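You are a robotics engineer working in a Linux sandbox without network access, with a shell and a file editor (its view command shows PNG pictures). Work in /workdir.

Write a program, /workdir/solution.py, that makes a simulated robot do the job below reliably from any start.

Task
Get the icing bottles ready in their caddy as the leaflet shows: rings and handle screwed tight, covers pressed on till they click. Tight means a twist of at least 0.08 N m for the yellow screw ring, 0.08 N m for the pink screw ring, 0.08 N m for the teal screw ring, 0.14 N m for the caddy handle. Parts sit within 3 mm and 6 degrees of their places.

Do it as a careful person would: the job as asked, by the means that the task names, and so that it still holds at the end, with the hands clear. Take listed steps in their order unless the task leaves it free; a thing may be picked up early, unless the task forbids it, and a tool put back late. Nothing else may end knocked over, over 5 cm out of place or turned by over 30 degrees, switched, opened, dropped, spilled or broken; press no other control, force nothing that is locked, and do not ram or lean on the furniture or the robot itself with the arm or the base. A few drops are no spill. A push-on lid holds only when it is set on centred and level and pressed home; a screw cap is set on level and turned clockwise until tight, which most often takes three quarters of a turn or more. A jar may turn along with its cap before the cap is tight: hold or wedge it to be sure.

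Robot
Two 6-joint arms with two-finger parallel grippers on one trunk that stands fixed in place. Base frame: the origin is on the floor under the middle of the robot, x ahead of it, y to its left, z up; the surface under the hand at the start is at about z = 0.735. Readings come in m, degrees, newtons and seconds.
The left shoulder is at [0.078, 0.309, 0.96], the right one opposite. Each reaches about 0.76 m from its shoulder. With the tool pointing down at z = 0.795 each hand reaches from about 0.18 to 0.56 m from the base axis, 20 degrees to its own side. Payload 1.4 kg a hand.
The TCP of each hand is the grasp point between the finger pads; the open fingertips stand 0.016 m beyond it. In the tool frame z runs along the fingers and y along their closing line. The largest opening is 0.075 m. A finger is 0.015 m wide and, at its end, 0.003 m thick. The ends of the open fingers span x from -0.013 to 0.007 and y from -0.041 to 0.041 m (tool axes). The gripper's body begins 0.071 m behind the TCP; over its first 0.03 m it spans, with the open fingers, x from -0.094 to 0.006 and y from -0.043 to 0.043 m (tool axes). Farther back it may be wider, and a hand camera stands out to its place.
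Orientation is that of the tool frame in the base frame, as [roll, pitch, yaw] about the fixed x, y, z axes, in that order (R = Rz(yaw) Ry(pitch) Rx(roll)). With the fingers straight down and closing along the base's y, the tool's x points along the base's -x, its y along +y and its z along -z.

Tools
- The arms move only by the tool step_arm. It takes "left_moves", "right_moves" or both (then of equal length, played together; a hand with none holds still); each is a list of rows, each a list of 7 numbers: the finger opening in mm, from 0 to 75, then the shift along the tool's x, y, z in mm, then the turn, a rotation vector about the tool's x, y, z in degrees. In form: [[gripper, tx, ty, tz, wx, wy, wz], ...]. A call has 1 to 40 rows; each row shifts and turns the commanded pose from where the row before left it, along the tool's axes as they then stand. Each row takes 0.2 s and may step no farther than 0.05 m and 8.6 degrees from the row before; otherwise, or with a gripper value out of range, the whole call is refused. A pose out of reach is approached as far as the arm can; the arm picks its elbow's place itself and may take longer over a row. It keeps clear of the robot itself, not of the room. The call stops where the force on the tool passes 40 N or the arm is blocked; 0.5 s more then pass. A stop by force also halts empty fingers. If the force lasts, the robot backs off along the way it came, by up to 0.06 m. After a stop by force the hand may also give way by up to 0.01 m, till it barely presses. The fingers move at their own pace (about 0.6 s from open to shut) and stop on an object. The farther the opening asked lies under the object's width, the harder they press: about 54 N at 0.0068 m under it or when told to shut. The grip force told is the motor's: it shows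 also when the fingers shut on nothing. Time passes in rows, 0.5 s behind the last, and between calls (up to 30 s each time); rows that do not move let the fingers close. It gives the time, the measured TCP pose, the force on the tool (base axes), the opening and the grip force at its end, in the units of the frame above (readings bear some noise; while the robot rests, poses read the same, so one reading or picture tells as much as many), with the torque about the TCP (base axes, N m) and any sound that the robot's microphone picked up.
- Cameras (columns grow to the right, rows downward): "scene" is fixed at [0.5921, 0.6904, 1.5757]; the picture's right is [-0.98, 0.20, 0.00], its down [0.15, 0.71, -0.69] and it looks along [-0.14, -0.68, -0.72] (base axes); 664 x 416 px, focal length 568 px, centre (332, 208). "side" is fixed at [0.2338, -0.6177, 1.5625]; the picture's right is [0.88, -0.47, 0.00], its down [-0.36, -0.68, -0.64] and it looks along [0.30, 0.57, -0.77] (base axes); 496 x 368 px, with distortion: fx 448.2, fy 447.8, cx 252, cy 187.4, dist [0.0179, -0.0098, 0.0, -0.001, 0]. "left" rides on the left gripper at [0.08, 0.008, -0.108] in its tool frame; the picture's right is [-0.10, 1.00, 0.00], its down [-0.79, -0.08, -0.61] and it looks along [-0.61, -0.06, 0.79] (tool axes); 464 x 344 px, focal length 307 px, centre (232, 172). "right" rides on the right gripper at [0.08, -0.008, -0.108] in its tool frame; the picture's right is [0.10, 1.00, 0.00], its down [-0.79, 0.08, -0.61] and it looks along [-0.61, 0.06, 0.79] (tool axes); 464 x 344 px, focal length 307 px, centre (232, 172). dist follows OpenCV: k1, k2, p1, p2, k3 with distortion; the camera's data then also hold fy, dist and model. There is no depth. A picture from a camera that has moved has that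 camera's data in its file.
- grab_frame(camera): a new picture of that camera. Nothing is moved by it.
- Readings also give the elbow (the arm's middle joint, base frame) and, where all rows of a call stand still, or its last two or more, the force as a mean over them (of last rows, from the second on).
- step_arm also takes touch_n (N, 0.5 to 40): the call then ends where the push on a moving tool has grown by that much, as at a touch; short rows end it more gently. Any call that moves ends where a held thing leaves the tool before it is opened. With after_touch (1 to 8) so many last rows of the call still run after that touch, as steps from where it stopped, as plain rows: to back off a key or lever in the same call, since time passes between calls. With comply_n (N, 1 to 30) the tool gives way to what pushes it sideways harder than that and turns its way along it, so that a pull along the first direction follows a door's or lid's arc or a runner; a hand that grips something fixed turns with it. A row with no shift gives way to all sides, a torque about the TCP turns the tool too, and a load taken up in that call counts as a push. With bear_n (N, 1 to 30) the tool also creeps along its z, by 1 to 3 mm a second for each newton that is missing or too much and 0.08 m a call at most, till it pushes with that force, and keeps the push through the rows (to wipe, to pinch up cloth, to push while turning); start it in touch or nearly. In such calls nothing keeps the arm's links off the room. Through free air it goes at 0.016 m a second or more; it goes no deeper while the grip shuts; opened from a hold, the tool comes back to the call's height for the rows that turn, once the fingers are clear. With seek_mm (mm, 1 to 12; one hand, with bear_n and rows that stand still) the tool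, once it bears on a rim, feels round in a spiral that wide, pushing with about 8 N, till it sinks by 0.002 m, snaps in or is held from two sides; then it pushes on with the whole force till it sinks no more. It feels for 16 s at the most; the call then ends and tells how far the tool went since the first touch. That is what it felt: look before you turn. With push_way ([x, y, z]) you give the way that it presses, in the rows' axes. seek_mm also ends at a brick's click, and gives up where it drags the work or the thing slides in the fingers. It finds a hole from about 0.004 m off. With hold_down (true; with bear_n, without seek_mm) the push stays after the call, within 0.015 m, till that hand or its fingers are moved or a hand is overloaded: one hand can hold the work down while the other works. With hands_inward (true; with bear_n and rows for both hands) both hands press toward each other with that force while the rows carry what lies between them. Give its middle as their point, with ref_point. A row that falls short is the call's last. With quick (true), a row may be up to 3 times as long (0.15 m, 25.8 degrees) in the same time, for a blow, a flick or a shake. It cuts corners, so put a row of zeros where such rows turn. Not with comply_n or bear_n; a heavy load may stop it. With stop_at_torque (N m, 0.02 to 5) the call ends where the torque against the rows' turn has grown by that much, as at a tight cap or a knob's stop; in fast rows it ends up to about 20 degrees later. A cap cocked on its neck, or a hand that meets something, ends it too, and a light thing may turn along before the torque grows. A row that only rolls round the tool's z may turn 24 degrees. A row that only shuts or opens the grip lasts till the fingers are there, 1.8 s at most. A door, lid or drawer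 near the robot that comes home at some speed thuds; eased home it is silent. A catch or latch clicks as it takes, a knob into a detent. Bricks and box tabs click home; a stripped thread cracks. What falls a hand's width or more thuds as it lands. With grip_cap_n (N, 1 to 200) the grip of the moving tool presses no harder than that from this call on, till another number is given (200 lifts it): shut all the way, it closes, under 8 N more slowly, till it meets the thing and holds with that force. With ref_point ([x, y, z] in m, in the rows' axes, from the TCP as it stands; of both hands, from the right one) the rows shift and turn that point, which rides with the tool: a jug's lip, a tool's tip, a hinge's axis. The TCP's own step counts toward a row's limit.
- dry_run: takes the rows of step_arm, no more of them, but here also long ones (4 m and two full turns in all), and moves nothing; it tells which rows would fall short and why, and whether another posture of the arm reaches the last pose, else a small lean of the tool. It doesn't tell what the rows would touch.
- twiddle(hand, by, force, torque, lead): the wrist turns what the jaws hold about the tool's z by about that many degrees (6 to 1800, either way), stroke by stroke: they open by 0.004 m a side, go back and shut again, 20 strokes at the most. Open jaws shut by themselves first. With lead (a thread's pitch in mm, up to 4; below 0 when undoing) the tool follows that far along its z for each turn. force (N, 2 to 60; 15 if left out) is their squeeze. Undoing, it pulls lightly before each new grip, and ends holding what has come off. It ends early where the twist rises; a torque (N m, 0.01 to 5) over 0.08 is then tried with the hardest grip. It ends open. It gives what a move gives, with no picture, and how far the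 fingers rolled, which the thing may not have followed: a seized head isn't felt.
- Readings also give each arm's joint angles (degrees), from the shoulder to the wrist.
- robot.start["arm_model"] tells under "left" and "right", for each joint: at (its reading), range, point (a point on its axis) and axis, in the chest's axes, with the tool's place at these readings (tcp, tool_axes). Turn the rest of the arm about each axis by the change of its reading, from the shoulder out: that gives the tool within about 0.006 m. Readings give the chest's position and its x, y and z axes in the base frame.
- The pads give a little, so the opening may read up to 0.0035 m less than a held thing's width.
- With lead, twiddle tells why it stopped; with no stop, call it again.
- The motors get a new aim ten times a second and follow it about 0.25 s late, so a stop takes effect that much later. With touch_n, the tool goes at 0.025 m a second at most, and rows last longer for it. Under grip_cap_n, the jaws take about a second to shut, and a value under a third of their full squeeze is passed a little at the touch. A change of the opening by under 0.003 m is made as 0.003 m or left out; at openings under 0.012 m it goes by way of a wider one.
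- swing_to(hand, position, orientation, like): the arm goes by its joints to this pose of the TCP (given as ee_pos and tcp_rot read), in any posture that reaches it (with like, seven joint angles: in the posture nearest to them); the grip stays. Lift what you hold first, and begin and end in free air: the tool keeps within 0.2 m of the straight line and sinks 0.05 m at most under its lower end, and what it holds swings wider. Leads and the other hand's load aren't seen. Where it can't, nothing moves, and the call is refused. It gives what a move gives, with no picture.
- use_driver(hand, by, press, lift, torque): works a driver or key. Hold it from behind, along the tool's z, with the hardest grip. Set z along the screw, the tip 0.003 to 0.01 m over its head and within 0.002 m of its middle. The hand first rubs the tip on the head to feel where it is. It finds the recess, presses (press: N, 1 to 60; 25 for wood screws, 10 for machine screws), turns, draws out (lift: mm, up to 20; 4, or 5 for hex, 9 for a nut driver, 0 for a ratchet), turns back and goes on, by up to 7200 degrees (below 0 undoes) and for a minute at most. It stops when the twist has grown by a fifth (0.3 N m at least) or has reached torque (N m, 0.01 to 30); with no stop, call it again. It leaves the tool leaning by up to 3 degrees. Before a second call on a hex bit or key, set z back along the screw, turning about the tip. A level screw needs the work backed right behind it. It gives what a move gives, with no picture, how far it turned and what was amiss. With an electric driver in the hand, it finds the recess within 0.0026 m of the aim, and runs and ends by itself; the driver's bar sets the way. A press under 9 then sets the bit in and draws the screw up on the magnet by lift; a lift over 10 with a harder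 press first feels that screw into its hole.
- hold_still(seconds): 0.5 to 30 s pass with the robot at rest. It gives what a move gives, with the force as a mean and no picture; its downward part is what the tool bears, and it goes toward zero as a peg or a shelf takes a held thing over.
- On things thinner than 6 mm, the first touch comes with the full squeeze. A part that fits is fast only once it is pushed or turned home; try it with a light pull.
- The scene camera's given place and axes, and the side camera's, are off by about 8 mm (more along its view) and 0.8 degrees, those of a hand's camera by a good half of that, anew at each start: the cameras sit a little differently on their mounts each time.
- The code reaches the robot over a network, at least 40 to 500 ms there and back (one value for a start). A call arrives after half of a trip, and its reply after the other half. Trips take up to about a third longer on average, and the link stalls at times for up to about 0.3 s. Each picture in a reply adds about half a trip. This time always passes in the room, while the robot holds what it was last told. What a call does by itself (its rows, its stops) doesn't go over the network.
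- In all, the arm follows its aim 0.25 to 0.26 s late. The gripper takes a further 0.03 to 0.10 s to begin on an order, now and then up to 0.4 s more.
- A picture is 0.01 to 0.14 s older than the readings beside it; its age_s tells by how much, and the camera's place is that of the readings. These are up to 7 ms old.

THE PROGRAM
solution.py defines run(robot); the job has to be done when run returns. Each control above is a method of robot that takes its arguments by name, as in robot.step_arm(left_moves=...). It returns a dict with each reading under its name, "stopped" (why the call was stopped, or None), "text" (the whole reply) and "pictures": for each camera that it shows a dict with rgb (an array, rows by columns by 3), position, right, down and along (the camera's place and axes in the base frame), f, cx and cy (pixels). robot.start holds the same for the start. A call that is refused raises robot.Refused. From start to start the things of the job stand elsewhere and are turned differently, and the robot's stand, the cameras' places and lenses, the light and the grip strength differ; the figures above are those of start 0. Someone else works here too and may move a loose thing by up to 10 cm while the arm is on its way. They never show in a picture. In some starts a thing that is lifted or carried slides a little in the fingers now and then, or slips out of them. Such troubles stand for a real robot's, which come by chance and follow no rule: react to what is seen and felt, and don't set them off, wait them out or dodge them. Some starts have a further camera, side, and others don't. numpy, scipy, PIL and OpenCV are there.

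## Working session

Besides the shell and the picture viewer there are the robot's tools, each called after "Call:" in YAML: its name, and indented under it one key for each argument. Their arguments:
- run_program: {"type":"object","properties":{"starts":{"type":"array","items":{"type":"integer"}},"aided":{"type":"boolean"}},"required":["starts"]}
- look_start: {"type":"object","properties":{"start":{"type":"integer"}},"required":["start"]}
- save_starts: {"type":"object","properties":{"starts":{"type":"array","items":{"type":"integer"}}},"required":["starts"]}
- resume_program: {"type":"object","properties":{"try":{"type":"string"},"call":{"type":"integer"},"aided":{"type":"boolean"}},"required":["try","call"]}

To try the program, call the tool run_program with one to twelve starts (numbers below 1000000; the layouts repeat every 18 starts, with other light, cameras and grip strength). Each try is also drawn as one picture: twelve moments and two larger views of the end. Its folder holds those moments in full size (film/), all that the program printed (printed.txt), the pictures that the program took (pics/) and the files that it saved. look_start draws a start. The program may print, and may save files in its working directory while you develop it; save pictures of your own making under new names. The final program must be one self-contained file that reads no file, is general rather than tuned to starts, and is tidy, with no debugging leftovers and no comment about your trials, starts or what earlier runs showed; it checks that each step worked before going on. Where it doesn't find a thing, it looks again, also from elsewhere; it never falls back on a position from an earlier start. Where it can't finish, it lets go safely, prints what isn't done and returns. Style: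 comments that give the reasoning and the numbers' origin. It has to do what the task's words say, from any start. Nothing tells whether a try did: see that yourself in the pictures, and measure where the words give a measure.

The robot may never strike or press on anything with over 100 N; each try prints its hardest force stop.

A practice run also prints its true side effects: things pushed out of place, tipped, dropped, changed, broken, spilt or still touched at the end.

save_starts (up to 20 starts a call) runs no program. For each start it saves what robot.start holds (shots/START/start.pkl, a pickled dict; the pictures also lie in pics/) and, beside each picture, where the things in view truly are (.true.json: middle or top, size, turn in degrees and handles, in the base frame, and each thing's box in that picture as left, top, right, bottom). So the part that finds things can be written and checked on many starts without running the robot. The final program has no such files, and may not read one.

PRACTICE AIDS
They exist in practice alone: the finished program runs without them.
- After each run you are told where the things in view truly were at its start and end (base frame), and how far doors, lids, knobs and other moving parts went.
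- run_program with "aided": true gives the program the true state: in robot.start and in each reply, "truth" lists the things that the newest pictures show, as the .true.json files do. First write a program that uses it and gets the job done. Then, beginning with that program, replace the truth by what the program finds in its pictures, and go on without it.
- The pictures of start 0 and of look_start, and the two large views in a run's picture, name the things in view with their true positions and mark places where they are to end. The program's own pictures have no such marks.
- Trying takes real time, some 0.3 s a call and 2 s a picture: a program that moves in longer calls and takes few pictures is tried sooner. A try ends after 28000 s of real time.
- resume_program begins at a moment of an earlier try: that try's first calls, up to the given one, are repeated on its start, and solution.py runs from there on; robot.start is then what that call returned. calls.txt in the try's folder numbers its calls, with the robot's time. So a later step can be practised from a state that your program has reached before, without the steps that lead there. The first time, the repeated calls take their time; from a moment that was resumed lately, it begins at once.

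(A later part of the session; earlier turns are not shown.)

```bash
cd /workdir; cat src/a_geo.py src/b_vis.py
```

```text
import math
from contextlib import contextmanager

import cv2
import numpy as np
from scipy.spatial import ConvexHull
from scipy.spatial.transform import Rotation

MM = 0.001
DEG = math.pi / 180
TABLE_Z = 0.735
UP = np.array([0.0, 0.0, 1.0])
X, Y, Z = 0, 1, 2


# ---------------------------------------------------------------- poses (4x4, also in stacks)

def unit(v):
    return np.asarray(v, float) / np.linalg.norm(v, axis=-1, keepdims=True)


def norm(v):
    return np.linalg.norm(v, axis=-1)


def wrap(angle, period=2 * math.pi):
    return (angle + period / 2) % period - period / 2


def shift(x=0, y=0, z=0):
    T = np.zeros(np.broadcast(x, y, z).shape + (4, 4)) + np.eye(4)
    T[..., X, 3], T[..., Y, 3], T[..., Z, 3] = x, y, z
    return T


def turn(axis, angle):
    T = np.zeros(np.shape(angle) + (4, 4)) + np.eye(4)
    i, j = (axis + 1) % 3, (axis + 2) % 3
    T[..., i, i] = T[..., j, j] = np.cos(angle)
    T[..., j, i] = np.sin(angle)
    T[..., i, j] = -T[..., j, i]
    return T


def nudge(step):
    """The pose for a shift and a rotation vector."""
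    T = shift(*step[:3])
    T[:3, :3] = cv2.Rodrigues(np.asarray(step[3:], float))[0]
    return T


def step_of(T):
    """The shift and the rotation vector of a pose."""
    return np.concatenate([T[..., :3, 3], Rotation.from_matrix(T[..., :3, :3]).as_rotvec()], -1)


def inv(T):
    return np.linalg.inv(T)


def apply(T, points):
    origin = T[..., :3, 3] if np.ndim(points) == 1 else T[..., None, :3, 3]
    return np.asarray(points) @ T[..., :3, :3].swapaxes(-1, -2) + origin


def grid(*axes):
    """Every combination of the given values, as one flat array per axis."""
    return [a.ravel() for a in np.meshgrid(*axes, indexing="ij")]


def bearing(v):
    return np.arctan2(v[..., Y], v[..., X])


TOOL_DOWN = turn(Y, math.pi)


def leaning(heading, lean):
    """The tool with its closing line level and its fingers leaning from straight down toward heading."""
    return turn(Z, heading) @ turn(Y, -np.asarray(lean)) @ TOOL_DOWN


# ---------------------------------------------------------------- the arms' kinematics

# Link sizes and joint ranges as robot.start["arm_model"] gives them.
UPPER, FORE, FORE_BEND = 0.264, math.hypot(0.245, 0.06), math.atan2(0.06, 0.245)
LOW = np.radians([-148, -88, 2, -88, 2, -118])
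HIGH = np.radians([173, 118, 175, 88, 178, 118])
TURRET, SHOULDER, ELBOW, PITCH, SWING, ROLL = range(6)


class Chain:
    """An arm's six joints. side is 1 for the right arm and -1 for the left."""

    def __init__(self, side):
        self.side, self.base, self.zero = side, shift(0.06, -0.3 * side, 0.96), np.zeros(6)
        self.tcp = np.array([-0.044, 0, -0.1663])

    def links(self, q):
        """The frames after each joint, and last the tool's."""
        s, q = self.side, q + self.zero
        frames = [self.base @ turn(Z, s * q[..., 0])]
        for link in (shift(0.02) @ turn(Y, q[..., 1]),
                     shift(0, 0, UPPER) @ turn(Y, q[..., 2] - math.pi / 2),
                     shift(0.245, 0, 0.06) @ turn(Y, q[..., 3] - math.pi / 2),
                     shift(0, 0, -0.074) @ turn(X, -s * (q[..., 4] - math.pi / 2)),
                     turn(Z, -s * q[..., 5]),
                     shift(*self.tcp) @ TOOL_DOWN):
            frames.append(frames[-1] @ link)
        return frames

    def fk(self, q):
        return self.links(q)[-1]

    def ik(self, T):
        """Joint angles for a tool pose, elbow up; NaN where it is out of reach."""
        T = inv(self.base) @ T
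        w = apply(T, self.tcp)
        azimuth = bearing(w)
        M = turn(Z, -azimuth) @ T @ TOOL_DOWN
        pitch = np.arctan2(M[..., 0, 2], M[..., 2, 2])
        swing = -np.arcsin(np.clip(M[..., 1, 2], -1, 1))
        roll = np.arctan2(M[..., 1, 0], M[..., 1, 1])
        out, up = norm(w[..., :2]) - 0.02 + 0.074 * np.sin(pitch), w[..., Z] + 0.074 * np.cos(pitch)
        c = (out ** 2 + up ** 2 - UPPER ** 2 - FORE ** 2) / (2 * UPPER * FORE)
        bend = np.arccos(np.where(np.abs(c) <= 1, c, np.nan))
        shoulder = np.arctan2(out, up) - np.arctan2(FORE * np.sin(bend), UPPER + FORE * np.cos(bend))
        elbow, s = bend + FORE_BEND, self.side
        q = [s * azimuth, shoulder, elbow, math.pi + pitch - shoulder - elbow, math.pi / 2 - s * swing, -s * roll]
        return np.stack(q, -1) - self.zero

    def twists(self, q):
        """Motion of the tool per radian of each joint: rows 0-2 the shift at the origin, rows 3-5 the turn."""
        frames, s = self.links(q), self.side
        axes = np.array([k * f[:3, i] for f, i, k in zip(frames, (Z, Y, Y, Y, X, Z), (s, 1, 1, 1, -s, -s))])
        return np.vstack([np.cross([f[:3, 3] for f in frames[:6]], axes).T, axes.T])

    def jacobian(self, q, point):
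        """Shift of a point that rides on the tool (rows 0-2) and turn (rows 3-5), per radian of each joint."""
        twists = self.twists(q)
        return np.vstack([twists[:3] + np.cross(twists[3:].T, point).T, twists[3:]])


def joint_room(q):
    """How far the nearest joint is from its limit, or the elbow from straight (rad); below 0 if out of reach."""
    room = np.minimum(np.minimum(q - LOW, HIGH - q).min(-1), (q[..., ELBOW] - FORE_BEND - 8 * DEG) / 2)
    return np.nan_to_num(room, nan=-1.0)


# ---------------------------------------------------------------- shapes, frames and fitting them to pictures

class Piece:
    """A bit of a part (corners in mm): a convex solid, a flat rim that faces one way, or an open line.

    look tells what lies inside its outline: "any", "dark" (darker than outside), a colour, or None if it only hides.
    """

    def __init__(self, corners, look, facing=None, line=False):
        self.corners, self.look, self.facing, self.line = np.asarray(corners, float) * MM, look, facing, line
        self.middle = self.corners.mean(0)
        self.radius = norm(self.corners - self.middle).max()
        solid = facing is None and not line
        self.planes = np.unique(ConvexHull(self.corners).equations.round(5), axis=0) if solid else None


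def lathe(profile, n=32, at=(0, 0)):
    angles = np.arange(n) * 2 * math.pi / n
    return [(at[0] + r * math.cos(a), at[1] + r * math.sin(a), z) for r, z in profile for a in angles]


def octagons(profile, at=(0, 0)):
    return [(at[0] + sx * a, at[1] + sy * b, z) for half, cut, z in profile for sx in (-1, 1) for sy in (-1, 1)
            for a, b in ((half, half - cut), (half - cut, half))]


def twists_of(T):
    R = T[:3, :3]
    return np.block([[R, np.cross(T[:3, 3], R.T).T], [np.zeros((3, 3)), R]])


class Frame:
    """A pose relative to a parent, and how far it may be off."""

    def __init__(self, local, parent=None, shape=(), mm=0, deg=0):
        self.local, self.parent, self.shape = local, parent, shape
        self.expect(mm, deg)

    def expect(self, mm=0, deg=0):
        """Let fits move the frame by about so much, along and about its own axes, from where it is now."""
        self.prior = self.local
        self.sigma = np.r_[np.broadcast_to(mm, 3) * MM, np.broadcast_to(deg, 3) * DEG]

    @property
    def T(self):
        return self.local if self.parent is None else self.parent.T @ self.local

    def unknowns(self):
        """What can move this frame, each with the motion (shift at the origin, turn) that its six numbers give."""
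        return (self.parent.unknowns() if self.parent else []) + ([(self, twists_of(self.T))] if self.sigma.any() else [])

    def offset(self):
        return step_of(inv(self.prior) @ self.local)

    def correct(self, step):
        self.local = self.local @ nudge(step)


@contextmanager
def held_fast(frames):
    """Keep fits from moving these frames for a while."""
    saved = [(frame, frame.sigma) for frame in frames]
    for frame, _ in saved:
        frame.sigma = np.zeros(6)
    try:
        yield
    finally:
        for frame, sigma in saved:
            frame.sigma = sigma


class Rider:
    """A frame as it rode on its parent at one moment; all riders of a frame share its relative pose."""

    def __init__(self, frame, parent):
        self.frame, self.parent, self.shape = frame, parent, frame.shape

    @property
    def T(self):
        return self.parent.T @ self.frame.local

    def unknowns(self):
        return self.parent.unknowns() + ([(self.frame, twists_of(self.T))] if self.frame.sigma.any() else [])


class TrueChain(Chain):
    """An arm as it truly stands: each joint is some degrees off its reading, by an amount that fits can find.

    Pictures of known places show the tool's position to be read rightly in one posture, with the hand pointing down
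    ahead of the shoulder, whatever these amounts are. So they come with a shift of the whole arm that cancels them there.
    """

    def __init__(self, side):
        super().__init__(side)
        self.plain, self.sigma = Chain(side), np.zeros(6)
        self.tcp = self.tcp + (0, 0, 2.7 * MM)
        self.stand = self.base @ nudge([MM, 0.4 * MM * side, -1.6 * MM, -0.22 * DEG * side, -0.73 * DEG, 0])
        self.gauge = shift(0.393, -0.291 * side, 0.97) @ TOOL_DOWN
        self.gauge_q = self.plain.ik(self.gauge)
        self.correct(np.zeros(6))

    def offset(self):
        return self.zero

    def correct(self, step):
        self.zero = self.zero + step
        error = self.plain.fk(self.gauge_q + self.zero)[:3, 3] - self.gauge[:3, 3]
        self.base = shift(*-error) @ self.stand
        self.base_shift = -self.plain.jacobian(self.gauge_q, self.gauge[:3, 3]) * np.repeat([1, 0], 3)[:, None]


class Posture:
    """The tool's pose at given joint angles; it can be a frame's parent."""

    def __init__(self, chain, q):
        self.chain, self.q, self.zero = chain, q, None

    @property
    def T(self):
        if self.zero is not self.chain.zero:
            self.zero, self.tool = self.chain.zero, self.chain.fk(self.q)
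        return self.tool

    def unknowns(self):
        return [(self.chain, self.chain.twists(self.q) + self.chain.base_shift)] if self.chain.sigma.any() else []


# Colours are told by a = ln(red/green), b = ln(green/blue), by how red a wood is (a - 0.71 b) and by ln(brightness), once
# the picture is balanced so that the table reads TABLE_COLOUR. The ranges enclose pixels sampled from each material.
TABLE_COLOUR = np.array([200.0, 165.0, 115.0])
ANY = (-9, 9)
COLOURS = {
    "table": ((0.06, 0.3), (0.235, 0.5), (-0.15, -0.005), (4.6, 9)),
    "brown": ((0.15, 0.45), (0.16, 0.5), (0, 0.2), (3.4, 5.35)),
    "yellow": ((-0.05, 0.32), (0.6, 9), ANY, (4, 9)),
    "pink": ((0.28, 9), (-0.2, 0.19), (0.2, 9), (4.3, 9)),
    "teal": ((-9, -0.25), (-0.02, 0.4), ANY, (3.6, 9)),
    "blue": ((-9, -0.12), (-0.6, -0.06), ANY, (3.4, 9)),
    "white": ((-0.08, 0.11), (-0.08, 0.19), ANY, (4.75, 9)),
    "grey": ((-0.1, 0.2), (-0.12, 0.255), ANY, (4.1, 9)),
}


def ramp(value, low, high):
    return np.clip((value - low) / (high - low), 0, 1)


def tones(rgb):
    red, green, blue = np.moveaxis(np.log(rgb + 8), -1, 0)
    return red - green, green - blue, red - 1.71 * green + 0.71 * blue, np.maximum(np.maximum(red, green), blue)


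def likeness(tone, look):
    like = 1.0
    for value, (low, high), soft in zip(tone, COLOURS[look], (0.03, 0.03, 0.02, 0.12)):
        like = like * ramp(np.minimum(value - low, high - value), -soft, soft)
    return like


def white_balance(pictures):
    """The gains that give the table, the commonest bright orange in the pictures, its known hue."""
    rgb = np.vstack([pic.rgb[::4, ::4].reshape(-1, 3) for pic in pictures]).astype(np.float32)
    a, b, _, bright = tones(rgb)
    wood = (np.abs(a - 0.18) < 0.13) & (np.abs(b - 0.35) < 0.14) & (bright > 5.05) & (rgb.max(1) < 250)
    gain = TABLE_COLOUR / np.median(rgb[wood], 0) if wood.sum() > 500 else np.ones(3)
    return gain / gain.mean()


class Picture:
    def __init__(self, data, frame, hiders=(), gain=(1, 1, 1)):
        self.frame, self.hiders, self.gain, self.maps = frame, list(hiders), np.float32(gain), {}
        self.f = data["f"]
        self.centre = np.array([data["cx"], data["cy"]]) - 0.5
        self.rgb = cv2.GaussianBlur(np.asarray(data["rgb"], np.uint8), (0, 0), 0.6)
        self.size = np.array(self.rgb.shape[1::-1])

    def map(self, look):
        """For each pixel, 0 to 255: how much it is of a colour, an "edge", or a dark "spot"."""
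        if look not in self.maps:
            rgb = self.rgb * self.gain
            shade = np.log(rgb.mean(2) + 25)
            if look == "edge":
                like = ramp(np.hypot(*np.gradient(cv2.GaussianBlur(shade, (0, 0), 1.0))), 0.015, 0.09)
            elif look == "spot":
                like = ramp(cv2.morphologyEx(shade, cv2.MORPH_BLACKHAT, np.ones((11, 11))), 0.12, 0.36)
            else:
                like = likeness(tones(cv2.GaussianBlur(rgb, (0, 0), 0.6)), look)
            self.maps[look] = (255 * like).astype(np.uint8)
        return self.maps[look]

    @property
    def eye(self):
        return self.frame.T[:3, 3]

    def project(self, points):
        Q = apply(inv(self.frame.T), points)
        return Q[..., :2] / np.maximum(Q[..., 2:], MM) * self.f + self.centre, Q[..., 2]

    def ray(self, uv):
        xy = (np.asarray(uv, float) - self.centre) / self.f
        return np.concatenate([xy, np.ones(xy.shape[:-1] + (1,))], -1) @ self.frame.T[:3, :3].T

    def on_level(self, uv, z):
        way = self.ray(uv)
        return self.eye + way * ((z - self.eye[Z]) / way[..., Z:])

    def sample(self, uv):
        return pick(self.rgb, uv) * self.gain


def pick(image, uv):
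    """The image's values at any array of places. OpenCV takes them in rows of limited length."""
    flat = uv.reshape(-1, 2).astype(np.float32)
    rows = np.pad(flat, ((0, -len(flat) % 256 or 256), (0, 0))).reshape(-1, 256, 2)
    values = cv2.remap(image, rows, None, cv2.INTER_LINEAR, borderMode=cv2.BORDER_REPLICATE)
    return values.reshape((-1,) + image.shape[2:])[:len(flat)].reshape(uv.shape[:-1] + image.shape[2:]).astype(np.float32)


def hidden_by(piece, eye, points, grow):
    """Which of the sight lines from the eye to the points (in the piece's frame) pass through the piece."""
    length = norm(points - eye)
    way = (points - eye) / length[:, None]
    along = np.clip(way @ (piece.middle - eye), 0, length)
    near = norm(eye + way * along[:, None] - piece.middle) < piece.radius + grow
    hidden = np.zeros(len(points), bool)
    if near.any():
        normals = piece.planes[:, :3]
        slope = way[near] @ normals.T
        cut = (grow - normals @ eye - piece.planes[:, 3]) / np.where(np.abs(slope) < 1e-9, 1e-9, slope)
        enter = np.where(slope < 0, cut, 0).max(1).clip(0)
        leave = np.where(slope >= 0, cut, np.inf).min(1)
        hidden[near] = enter < np.minimum(leave, length[near] - MM - 3 * max(grow, 0))
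    return hidden


def in_sight(pic, points, others):
    """Which points lie in the picture with none of the other bodies before them."""
    uv, depth = pic.project(points)
    keep = (depth > 0.01) & (uv > 3).all(1) & (uv < pic.size - 4).all(1)
    camera = pic.eye
    for other in others:
        into = inv(other.T)
        eye = apply(into, camera)
        for piece in other.shape:
            if piece.planes is not None and keep.any():
                keep[keep] = ~hidden_by(piece, eye, apply(into, points[keep]), 1.2 * MM)
    return keep


def outline(pic, body, others=(), spacing=2.0):
    """Visible outline points of a body in its own frame, their outward normals in the picture, their piece numbers."""
    T = body.T
    eye = apply(inv(T), pic.eye)
    P, N, K = [np.zeros((0, 3))], [np.zeros((0, 2))], [np.zeros(0, int)]
    for k, piece in enumerate(body.shape):
        if piece.look is None or piece.facing is not None and unit(eye - piece.middle) @ piece.facing < 0.15:
            continue
        uv, depth = pic.project(apply(T, piece.corners))
        if depth.min() < 0.01 or (uv.max(0) < 0).any() or (uv.min(0) > pic.size).any():
            continue
        if piece.line:
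            a = np.arange(len(uv) - 1)
            b = a + 1
        else:
            a = cv2.convexHull(uv.astype(np.float32), returnPoints=False).ravel()
            b = np.roll(a, -1)
        edge = uv[b] - uv[a]
        length = norm(edge) + 1e-9
        run = np.r_[0, np.cumsum(length)]
        s = np.arange(spacing / 2, run[-1], max(spacing, run[-1] / 160))
        i = np.searchsorted(run, s) - 1
        t = ((s - run[i]) / length[i])[:, None]
        t = t * depth[a[i], None] / (t * depth[a[i], None] + (1 - t) * depth[b[i], None])
        points = piece.corners[a[i]] * (1 - t) + piece.corners[b[i]] * t
        seen = np.ones(len(s), bool)
        # A rim lies in its body's surface, so it is tested a little above that.
        probe = points if piece.facing is None else points + piece.facing * 1.5 * MM
        for own in body.shape:
            if own is not piece and own.planes is not None and not piece.line:
                seen &= ~hidden_by(own, eye, probe, -0.1 * MM)
        P.append(points[seen])
        N.append((np.column_stack([edge[i, 1], -edge[i, 0]]) / length[i, None])[seen])
        K.append(np.full(seen.sum(), k))
    P, N, K = np.vstack(P), np.vstack(N), np.concatenate(K)
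    keep = in_sight(pic, apply(T, P), [other for other in list(others) + pic.hiders if other is not body])
    return P[keep], N[keep], K[keep]


def edges_near(pic, body, uv, N, K, reach):
    """Along each outline normal, in half pixels: where the picture has edges, and how much each is like the part's."""
    s = np.arange(-reach - 2.5, reach + 2.6, 0.5)
    line = uv[:, None] + N[:, None] * s[None, :, None]
    across = np.column_stack([N[:, 1], -N[:, 0]])[:, None]
    colour = sum(pic.sample(line + across * k) for k in (-1, 0, 1)) / 3
    change = (colour[:, 2:] - colour[:, :-2])[:, 4:-4]
    slope = norm(change)
    contrast = slope / (colour.mean(2)[:, 5:-5] + 40)
    # Wood grain and noise stay under a contrast of about 0.07.
    weight = contrast ** 2 / (contrast ** 2 + 0.07 ** 2) * (0.7 + 0.5 * np.minimum(contrast, 0.6))
    looks = np.array([piece.look for piece in body.shape])[K]
    for look in set(looks):
        rows = looks == look
        if look == "dark":
            weight[rows] *= change[rows].sum(2) > 0
        elif look != "any":
            like = likeness(tones(colour[rows]), look)
            weight[rows] *= 0.1 + 0.9 * np.clip(like[:, :-10] - 0.8 * like[:, 10:], 0, 1)
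    before, here, after = slope[:, :-2], slope[:, 1:-1], slope[:, 2:]
    fraction = np.clip(0.5 * (before - after) / np.minimum(before - 2 * here + after, -1e-9), -1, 1)
    return s[6:-6] + 0.5 * fraction, ((here >= before) & (here > after)) * weight[:, 1:-1]


def fit(pairs, others=(), reaches=(10, 6, 3, 2)):
    """Move all uncertain frames until each (picture, body) outline lies on the picture's edges.

    Edges are looked for within each reach (pixels) in turn. Returns for each pair how well each point is borne out, 0 to 1.
    """
    index = {}
    for pic, body in pairs:
        for unknown, _ in pic.frame.unknowns() + body.unknowns():
            index.setdefault(unknown, 6 * len(index))
    sigma = np.concatenate([np.zeros(0)] + [unknown.sigma for unknown in index])
    support = [np.zeros(0)] * len(pairs)
    for reach in reaches:
        seen = []
        for i, (pic, body) in enumerate(pairs):
            P, N, K = outline(pic, body, others)
            support[i] = np.zeros(0)
            if len(P) >= 3:
                uv = pic.project(apply(body.T, P))[0]
                seen.append((i, P, N, uv) + edges_near(pic, body, uv, N, K, reach + 1))
        for width in np.maximum(reach * np.array([0.6, 0.4, 0.3]), 0.6):
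            H, pulls = np.eye(len(sigma)), np.zeros(len(sigma))
            for i, P, N, first_uv, at, score in seen:
                pic, body = pairs[i]
                points = apply(body.T, P)
                uv, depth = pic.project(points)
                miss = at - ((uv - first_uv) * N).sum(1)[:, None]
                like = score / (1 + (miss / width) ** 2) ** 2
                best = np.arange(len(like)), like.argmax(1)
                support[i] = like[best]
                rate = np.column_stack([N, -(N * (uv - pic.centre)).sum(1) / pic.f]) * (pic.f / depth)[:, None]
                rate = rate @ pic.frame.T[:3, :3].T
                rate = np.hstack([rate, np.cross(points, rate)])
                moves = np.zeros((6, len(sigma)))
                for sign, frame in ((1, body), (-1, pic.frame)):
                    for unknown, twists in frame.unknowns():
                        moves[:, index[unknown]:index[unknown] + 6] += sign * twists
                moves *= sigma
                # Neighbouring points share their errors, so four of them count as one.
                weight = support[i] / (4 * max(0.6, width / 2) ** 2)
                H += moves.T @ (rate.T @ (rate * weight[:, None])) @ moves
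                pulls += moves.T @ (rate.T @ (weight * miss[best]))
            if index:
                off = np.concatenate([unknown.offset() for unknown in index]) / np.where(sigma > 0, sigma, np.inf)
                step = np.linalg.solve(H, pulls - off) * sigma
                for unknown, k in index.items():
                    unknown.correct(step[k:k + 6])
    return support
```

```bash
cd /workdir; cat src/c_arm.py src/d_room.py
```

```text
# ---------------------------------------------------------------- the hand

FULL_OPENING = 75 * MM
# A finger's outline as (x, thickness, z) in the tool's axes, mm, measured in the hand cameras' pictures.
FINGER_EDGE = [(-56.2, 2.7, -40), (-39.4, 1.55, -22), (-18, 0.1, 1.9), (-4.85, 0, 15.9), (6, 0, 16), (6, 2.8, 16),
               (6.1, 7.55, -11), (6.3, 23.25, -49)]
FINGER_TIP = [(x, t, z) for xs, thick, z in (((-5, 6), 2.8, 16), ((-29.5, 6), 7.6, -11)) for x in xs for t in (0, thick)]
FINGER_ROOT = FINGER_TIP[4:] + [(6.3, 23.5, -49), (-66, 2, -49)] + [(x, t, -72) for x in (-94, 6.3) for t in (0, 23.5)]
PALM = Piece([(x, y, z) for x in (-94, 7) for y in (-48, 48) for z in (-61, -100)], None)


def hand_shape(opening):
    shape = [PALM]
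    for s in (1, -1):
        edge, tip, root = ((np.array(points) + (0, opening / MM / 2, 0)) * (1, s, 1)
                           for points in (FINGER_EDGE[::s], FINGER_TIP, FINGER_ROOT))
        shape += [Piece(edge, "dark", line=True), Piece(tip, None), Piece(root, None)]
    return shape


def camera_mount(side):
    along = unit([-0.6093, 0.0595 * side, 0.7907])
    right = unit(np.cross(along, UP))
    T = shift(0.08, -0.008 * side, -0.108)
    T[:3, :3] = np.column_stack([right, np.cross(along, right), along])
    return T


# For keeping clear of things the hand is a set of balls (x, y, z, radius). A finger is filled row by row:
# (z, x of its back edge, thickness). The palm, wrist and camera are drawn a few mm larger than they are.
FINGER_BALLS = MM * np.array([
    (x, thick / 2, z, thick / 2)
    for z, back, thick in ((14.6, -5, 2.8), (9, -11.5, 4), (2, -18, 5.2), (-5, -24, 6.4), (-12, -30, 8), (-22, -39, 12),
                           (-35, -51, 17.5), (-49, -68, 23))
    for x in np.linspace(6 - thick / 2, back + thick / 2, math.ceil((6 - back - thick) / max(8.2, 1.2 * thick)) + 1)])
BODY_BALLS = MM * np.array(
    [(x, y, -81, 23) for x in (-74, -44, -14) for y in (-28, 0, 28)]
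    + [(x, y, z, 12) for x in (-84, -4) for y in (-38, 38) for z in (-71, -90)]
    + [(-44, 0, z, 36) for z in (-120, -155, -190)]
    + [(x, 0, -120, 14) for x in (10, 35, 60)] + [(87, y, -117, 14) for y in (-7, 7)])


def finger_balls(opening):
    return np.vstack([(FINGER_BALLS + (0, opening / 2, 0, 0)) * (1, s, 1, 1) for s in (1, -1)])


def carried(T, balls):
    points = apply(T, balls[:, :3])
    return np.concatenate([points, np.broadcast_to(balls[:, 3:], points.shape[:-1] + (1,))], -1)


def arm_balls(chain, q):
    """Balls that cover the arm from the elbow to the palm."""
    frames = chain.links(q)
    forearm = np.array([(x, 0, 0.06, 0.045) for x in (0.02, 0.08, 0.135, 0.19, 0.245)])
    wrist = np.array([(0, 0, -0.04, 0.04), (0, 0, -0.074, 0.04)])
    return np.concatenate([carried(frames[2], forearm), carried(frames[3], wrist), carried(frames[6], BODY_BALLS)], -2)


# ---------------------------------------------------------------- moving one arm

# Friction lets each joint rest anywhere within a band about its command, and a moving joint trails at the band's edge.
# The band's middle and half width, from commands set against readings: a constant part, and a part per N m of load.
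BAND_MIDDLE = np.radians([(0, -0.16, -0.12, -0.05, 0, 0), (0, -0.014, 0, 0.16, 0, 0)])
BAND = np.radians([(0.45, 0.51, 1.12, 1.13, 1.05, 0.84), (0, 0.128, 0, 0.29, 0, 0)])
STIFFNESS = np.array([80.0, 80, 80, 10, 10, 10])
# Behind the motor, whose angle is read, each link has some play and sags under its weight (rad per N m).
PLAY = np.radians([0.185, 0.08, 0.015, 0.04, 0.135, 0.08])
SAG = np.radians([0, 0.066, 0.083, 0.344, 0.14, 0])
LINK_WEIGHTS = ((1, 13.7, (0, 0, 0.13)), (2, 9.8, (0.12, 0, 0.05)), (3, 4.4, (0, 0, -0.05)), (4, 3.9, (0, 0, -0.01)),
                (5, 5.9, (-0.005, 0, -0.08)))
ROW_SHIFT, ROW_TURN = 45 * MM, 8.2 * DEG


def weight_torques(chain, q):
    frames, twists = chain.links(q), chain.twists(q)
    torque = np.zeros(6)
    for k, weight, centre in LINK_WEIGHTS:
        torque[:k + 1] += (twists.T @ np.r_[-UP, np.cross(apply(frames[k], centre), -UP)])[:k + 1] * weight
    return torque


def paced(chain, path, speed=1.0):
    """One posture a row along a path, starting gently and ending slowly so that no joint coasts past its aim."""
    steps = step_of(inv(chain.fk(path[:-1])) @ chain.fk(path[1:]))
    rows = np.max([norm(steps[:, :3]) / ROW_SHIFT, norm(steps[:, 3:]) / ROW_TURN,
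                   np.abs(np.diff(path, axis=0)).max(1) / (10 * DEG)], 0)
    run = np.r_[0, np.cumsum(rows + 1e-9)]
    for n in range(1, 400):
        k = np.arange(n)
        strides = np.minimum(0.9 * speed, np.minimum(0.3 * 2.0 ** np.minimum(k, 9), 0.04 * 2.3 ** np.minimum(k[::-1], 9)))
        if strides.sum() >= run[-1]:
            break
    at = np.cumsum(strides) / strides.sum() * run[-1]
    return np.column_stack([np.interp(at, run, joint) for joint in path.T])


class Arm:
    """One arm, steered joint by joint. q and T are the posture and the tool's pose as they truly are, not as read."""

    def __init__(self, robot, hand, side):
        self.robot, self.hand, self.side = robot, hand, side
        self.chain, self.plain = TrueChain(side), Chain(side)
        self.camera, self.gain = Frame(camera_mount(side), mm=(3, 3, 6), deg=0.4), np.ones(3)
        self.play, self.more_lag = np.zeros(6), np.zeros((2, 6))
        self.opening, self.load, self.sure = FULL_OPENING, None, False
        self.take_in(robot.start, np.eye(4))
        self.command = self.plain.fk(self.read)

    def take_in(self, reply, fix, reversal=None):
        """Note a reply. fix: what pictures added to the tool's pose. reversal: reading and play where joints last turned back."""
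        self.reply, self.width = reply, reply[self.hand + "_width"]
        T = shift(*reply[self.hand + "_ee_pos"])
        T[:3, :3] = Rotation.from_euler("xyz", reply[self.hand + "_tcp_rot"], degrees=True).as_matrix()
        self.read = self.plain.ik(T)
        if reversal is not None:
            self.play = np.clip(reversal[1] - (self.read - reversal[0]), -PLAY, PLAY)
        self.q = self.read + self.play + SAG * weight_torques(self.plain, self.read)
        self.tool = Frame(fix, Posture(self.chain, self.q), hand_shape(self.width), mm=1.0, deg=0.15)
        if self.load:
            self.load.parent.parent = self.tool

    @property
    def T(self):
        return self.tool.T

    @property
    def in_hand(self):
        return self.load.parent.local @ self.load.local

    @property
    def force(self):
        return np.array(self.reply[self.hand + "_contact_force"])

    def send(self, goals, **options):
        """Command tool poses, one a row. Rows are relative and the robot rounds them, so their rounded sum is kept."""
        rows = []
        for goal in goals:
            step = step_of(inv(self.command) @ goal)
            for left in range(max(1, math.ceil(max(norm(step[:3]) / 0.049, norm(step[3:]) / (8.5 * DEG)))), 0, -1):
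                step = step_of(inv(self.command) @ goal) / left
                row = np.r_[(step[:3] / MM).round(1), (step[3:] / DEG).round(2)]
                rows.append([self.opening / MM] + row.tolist())
                self.command = self.command @ nudge(row * np.repeat([MM, DEG], 3))
        for first in range(0, len(rows), 40):
            reply = self.robot.step_arm(**{self.hand + "_moves": rows[first:first + 40]}, **options)
            self.stopped = bool(reply["stopped"]) or "out of reach" in reply["text"]
            if self.stopped:
                break
        return reply

    def finish(self, reply, reversal):
        self.take_in(reply, self.tool.local, reversal)
        if self.stopped:
            # The robot has moved the command to about where the tool is; the next swing makes it exact again.
            self.command, self.sure = self.plain.fk(self.read), False

    def drive(self, postures, bear=0.0, learn=False, **options):
        """Go through postures, one a row, each joint commanded ahead by its lag. Returns whether nothing stopped it.

        bear is a downward force (N) to keep up meanwhile. With learn, what each joint ends short by is added to its lag.
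        """
        q, read, play, way = self.q, self.read, self.play, np.zeros(6)
        reversal, commands = np.array([read, play]), []
        point = apply(inv(self.T), self.load.middle) if self.load else np.zeros(3)
        lift = (self.load.weight if self.load else 0) - bear
        for goal in postures:
            # Starting or reversing a joint costs more error than a thirtieth of a degree gains.
            asked = ((goal - q) * way > 0) | (np.abs(goal - q) > 0.03 * DEG)
            new_way = np.where(asked, np.sign(goal - q), way)
            reversal = np.where(new_way != way, [read, play], reversal)
            way, q, play = new_way, np.where(asked, goal, q), np.where(asked, -PLAY * new_way, play)
            torque = weight_torques(self.plain, q)
            read = q - SAG * torque - play
            middle = read + BAND_MIDDLE[0] + BAND_MIDDLE[1] * torque
            middle += lift * self.plain.jacobian(q, apply(self.plain.fk(q), point))[Z] / STIFFNESS
            lag = way * (BAND[0] + BAND[1] * np.abs(torque)) + ((way < 0) * self.more_lag[0] + (way > 0) * self.more_lag[1])
            commands.append(middle + lag)
        # Left at the edge of its band a joint slips on by fits, so the command ends well inside it.
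        commands = np.clip(commands + [middle + 0.3 * lag] * 2, LOW + DEG, HIGH - DEG)
        commands[:, ELBOW] = np.maximum(commands[:, ELBOW], FORE_BEND + 3 * DEG)
        self.finish(self.send(self.plain.fk(commands), **options), reversal)
        if learn and not self.stopped:
            self.more_lag += np.clip(read - self.read, -0.6 * DEG, 0.6 * DEG) * np.array([way < 0, way > 0])
        return not self.stopped

    def swing(self, q):
        """Go to a posture in free air by an absolute command, after which the commanded pose is known exactly."""
        T = self.plain.fk(q)
        orientation = Rotation.from_matrix(T[:3, :3]).as_euler("xyz", degrees=True)
        reply = self.robot.swing_to(hand=self.hand, position=T[:3, 3].tolist(), orientation=orientation.tolist(),
                                    like=np.degrees(np.insert(q, 2, 0)).tolist())
        self.command, self.sure, self.stopped = T, True, bool(reply["stopped"])
        self.finish(reply, (self.read, self.play))

    def joints_for(self, T):
        return self.chain.ik(T @ inv(self.tool.local))

    def go(self, T, speed=1.0, **options):
        """Take the tool straight to a pose, or as far toward it as the arm reaches."""
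        step = step_of(inv(self.T) @ T)
        n = math.ceil(max(norm(step[:3]) / (10 * MM), norm(step[3:]) / (3 * DEG), 1))
        path = self.joints_for(np.array([self.T @ nudge(step * k / n) for k in range(n + 1)]))
        path = path[np.cumsum(np.isnan(path).any(1)) == 0]
        return len(path) > 1 and self.drive(paced(self.chain, path, speed), **options)

    def plan_drop(self, goal, point):
        """The turn of each joint that takes a point on the tool to where the goal has it, by shoulder and wrist alone."""
        joints, q = [SHOULDER, PITCH, SWING, ROLL], self.q.copy()
        for _ in range(3):
            T = self.chain.fk(q) @ self.tool.local
            miss = np.r_[apply(goal, point) - apply(T, point), step_of(goal @ inv(T))[5]]
            q[joints] += np.linalg.solve(self.chain.jacobian(q, apply(T, point))[np.ix_([0, 1, 2, 5], joints)], miss)
        return q - self.q

    def line_up(self, goal, point, tolerance):
        """Set the wrist so that lowering the shoulder alone will take a point on the tool to its goal.

        The big joints move in jumps worth some millimetres. The wrist's land within 0.1 degree after a short run-up.
        """
        way = np.zeros(6)
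        for _ in range(6):
            change = self.plan_drop(goal, point) * (np.arange(6) >= PITCH)
            lever = norm(self.chain.jacobian(self.q, apply(self.T, point))[:2].T)
            change *= np.abs(change) * np.maximum(lever, 0.04) > tolerance
            if not change.any():
                return True
            way = np.where(way == 0, np.sign(change), way)
            back = np.where(change == 0, 0, way * np.minimum(way * change - DEG, 0))
            run_up = [back / 2, back, back] * bool(back.any())
            ease = [back + (change - back) * k for k in (0.04, 0.4, 0.75, 0.92, 1)]
            if not self.drive(self.q + np.array(run_up + ease), learn=True):
                break
        return False

    def drop(self, goal, point, **options):
        """Lower the shoulder alone until the point is level with its goal."""
        change = self.plan_drop(goal, point) * (np.arange(6) == SHOULDER)
        return self.drive(paced(self.chain, self.q + np.array([0 * change, change]), 0.1), **options)

    def set_fingers(self, opening, **options):
        self.opening = opening
        self.finish(self.send([self.command] * 3, **options), (self.read, self.play))

    def snap(self):
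        data = self.robot.grab_frame(camera=self.hand)["pictures"][self.hand]
        return Picture(data, Rider(self.camera, self.tool), [self.tool], self.gain)


# ---------------------------------------------------------------- keeping clear of things

FAR = 0.05


def gap_to_posts(balls, posts):
    """The least gap, up to FAR, between each set of balls and the posts.

    A post is a prism on the table over a line with a margin round it: (x0, y0, x1, y1, margin, z of its top).
    """
    x, y, z, radius = balls.reshape(-1, 4).T
    gap = np.full(len(x), FAR)
    for x0, y0, x1, y1, margin, top in posts:
        ex, ey = x1 - x0, y1 - y0
        span = margin + radius + FAR
        near = np.nonzero((z - radius < top + FAR) & (np.abs(x - x0 - ex / 2) < span + abs(ex) / 2)
                          & (np.abs(y - y0 - ey / 2) < span + abs(ey) / 2))[0]
        dx, dy, above = x[near] - x0, y[near] - y0, z[near] - top
        t = np.clip((dx * ex + dy * ey) / (ex * ex + ey * ey + 1e-12), 0, 1)
        beside = np.hypot(dx - t * ex, dy - t * ey) - margin
        distance = np.where((beside > 0) & (above > 0), np.hypot(beside, above), np.maximum(beside, above))
        gap[near] = np.minimum(gap[near], distance - radius[near])
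    return gap.reshape(balls.shape[:-1]).min(-1)


def height(balls):
    return (balls[..., Z] - balls[..., 3]).min(-1) - TABLE_Z


def gap_between(balls, fixed):
    gap = np.full(balls.shape[:-2], np.inf)
    for ball in fixed:
        gap = np.minimum(gap, (norm(balls[..., :3] - ball[:3]) - balls[..., 3]).min(-1) - ball[3])
    return gap


def bulk_of(arm, q=None):
    """Balls that cover an arm with its fingers and its load, as it stands or in given postures."""
    q = arm.q if q is None else q
    held = [carried(arm.in_hand, arm.load.balls)] if arm.load else []
    return np.concatenate([arm_balls(arm.chain, q), carried(arm.chain.fk(q), np.vstack([finger_balls(max(arm.width, arm.opening))] + held))], -2)


def between(a, b):
    return np.linspace(a, b, math.ceil(np.abs(b - a).max() / (2 * DEG)) + 2)


def raised(chain, q, level):
    """The postures that lift the tool straight up to a level, drawn in toward the shoulder where reach runs out."""
    T, path = chain.fk(q), [q]
    need = min(joint_room(q), 3 * DEG) - DEG
    inward = unit((chain.base - T)[:3, 3] * (1, 1, 0)) * np.arange(0, 0.03, 0.001)[:, None]
    count = math.ceil((level - T[Z, 3]) / 0.01)
    for rise in [(level - T[Z, 3]) / max(count, 1)] * count:
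        options = shift(inward[:, X], inward[:, Y], rise) @ T
        postures = chain.ik(options)
        good = np.nonzero(joint_room(postures) >= need)[0]
        if not len(good):
            break
        T = options[good[0]]
        path.append(postures[good[0]])


# The robot's own stand: the slab that carries the arms, and the post behind its middle.
STAND = [(0.07, -0.36, 0.07, 0.36, 0.1, 0.89), (0, -0.05, 0, 0.05, 0.1, 2.0)]
# Until the table has been looked over: anything up to 0.145 m tall may stand on it, the leaflets begin 0.7 m ahead,
# and there are taller things off to the right.
UNSEEN = [(0.5, -1, 0.5, 1, 0.4, 0.88), (0.95, -1, 0.95, 1, 0.25, 1.1), (0.2, -0.68, 0.6, -0.68, 0.2, 0.94)]


class Trouble(Exception):
    """A step didn't work out; it is tried anew from what a fresh look shows."""


class Room:
    """The arms and what stands round them."""

    def __init__(self, robot):
        self.arms = [Arm(robot, "left", -1), Arm(robot, "right", 1)]
        self.parts, self.fixtures, self.free_table, self.margin = [], None, None, 45 * MM

    def other(self, arm):
        return self.arms[arm is self.arms[0]]

    def posts(self, but=()):
        if self.fixtures is None:
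            return STAND + UNSEEN
        but = list(but) + [arm.load for arm in self.arms]
        # The heights of things well beyond the parts aren't known, so the arms keep out of there.
        places = np.array([part.middle for part in self.parts])
        far, right = max(0.7, places[:, X].max() + 0.035) + 0.25, min(-0.5, places[:, Y].min() - 0.14) - 0.2
        walls = [(far, -1, far, 1, 0.25, 1.1), (0.2, right, 0.6, right, 0.2, 0.94)]
        return STAND + walls + self.fixtures + [post for part in self.parts if part not in but for post in part.posts]

    def clearance(self, arm, q):
        balls = bulk_of(arm, q)
        return np.minimum(gap_to_posts(balls, self.posts()), height(balls))

    def home(self, arm):
        """A posture out of the other arm's way, high over the table's corner."""
        return arm.plain.ik(shift(0.27, -0.42 * arm.side, 1.02) @ leaning(-0.5 * arm.side, 0))

    def route(self, arm, goal):
        """Up, across and down, as low as is clear. Posts have no overhangs, so the way up from a clear pose is clear."""
        routes = []
        for level in min(arm.T[Z, 3], arm.chain.fk(goal)[Z, 3]) + np.arange(0, 0.4, 0.02):
            up, down = raised(arm.chain, arm.q, level), raised(arm.chain, goal, level)
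            across = between(up[-1], down[-1])
            routes.append((self.clearance(arm, across).min(), [leg for leg in (up, across, down[::-1]) if len(leg) > 1]))
            if routes[-1][0] >= self.margin:
                break
        widest = max(gap for gap, _ in routes)
        if widest < 0.3 * self.margin:
            raise Trouble(f"no clear way for the {arm.hand} arm")
        return next(legs for gap, legs in routes if gap >= min(self.margin, widest - 2 * MM))

    def apart(self, arm, postures):
        """Whether an arm keeps 30 mm from the other one in all these postures."""
        return gap_between(bulk_of(arm, postures), bulk_of(self.other(arm))).min() > 0.03

    def make_way(self, arm, postures):
        if not self.apart(arm, postures):
            other = self.other(arm)
            self.follow(other, self.route(other, self.home(other)))

    def travel(self, arm, goal):
        legs = self.route(arm, goal)
        self.make_way(arm, np.vstack(legs))
        self.follow(arm, legs)

    def follow(self, arm, legs):
        arm.more_lag[:], arm.tool.local = 0, np.eye(4)
        for leg in legs:
            if not arm.sure and self.clearance(arm, arm.q) >= self.margin:
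                arm.swing(arm.read)
            if not arm.drive(paced(arm.chain, leg, 0.6 if arm.load else 1)):
                raise Trouble(f"the {arm.hand} arm was stopped on its way: {arm.reply['stopped']}")

    def views(self, arm, target, row, distances):
        """Clear postures in which a point shows at a row of the hand's picture, with the camera's place in each."""
        heading, zenith, distance = grid(np.arange(0, 360, 10) * DEG, np.arange(-10, 86, 6) * DEG, distances)
        ray = arm.camera.local[:3, :3] @ unit([0, (row - 172) / 307, 1])
        T = leaning(heading, zenith - math.atan2(-ray[X], ray[Z]))
        eyes = target - apply(T, ray) * distance[:, None]
        T[:, :3, 3] = eyes - apply(T, arm.camera.local[:3, 3])
        q = arm.chain.ik(T)
        good = joint_room(q) > 5 * DEG
        good[good] = self.clearance(arm, q[good]) > self.margin
        return q[good], eyes[good]
```

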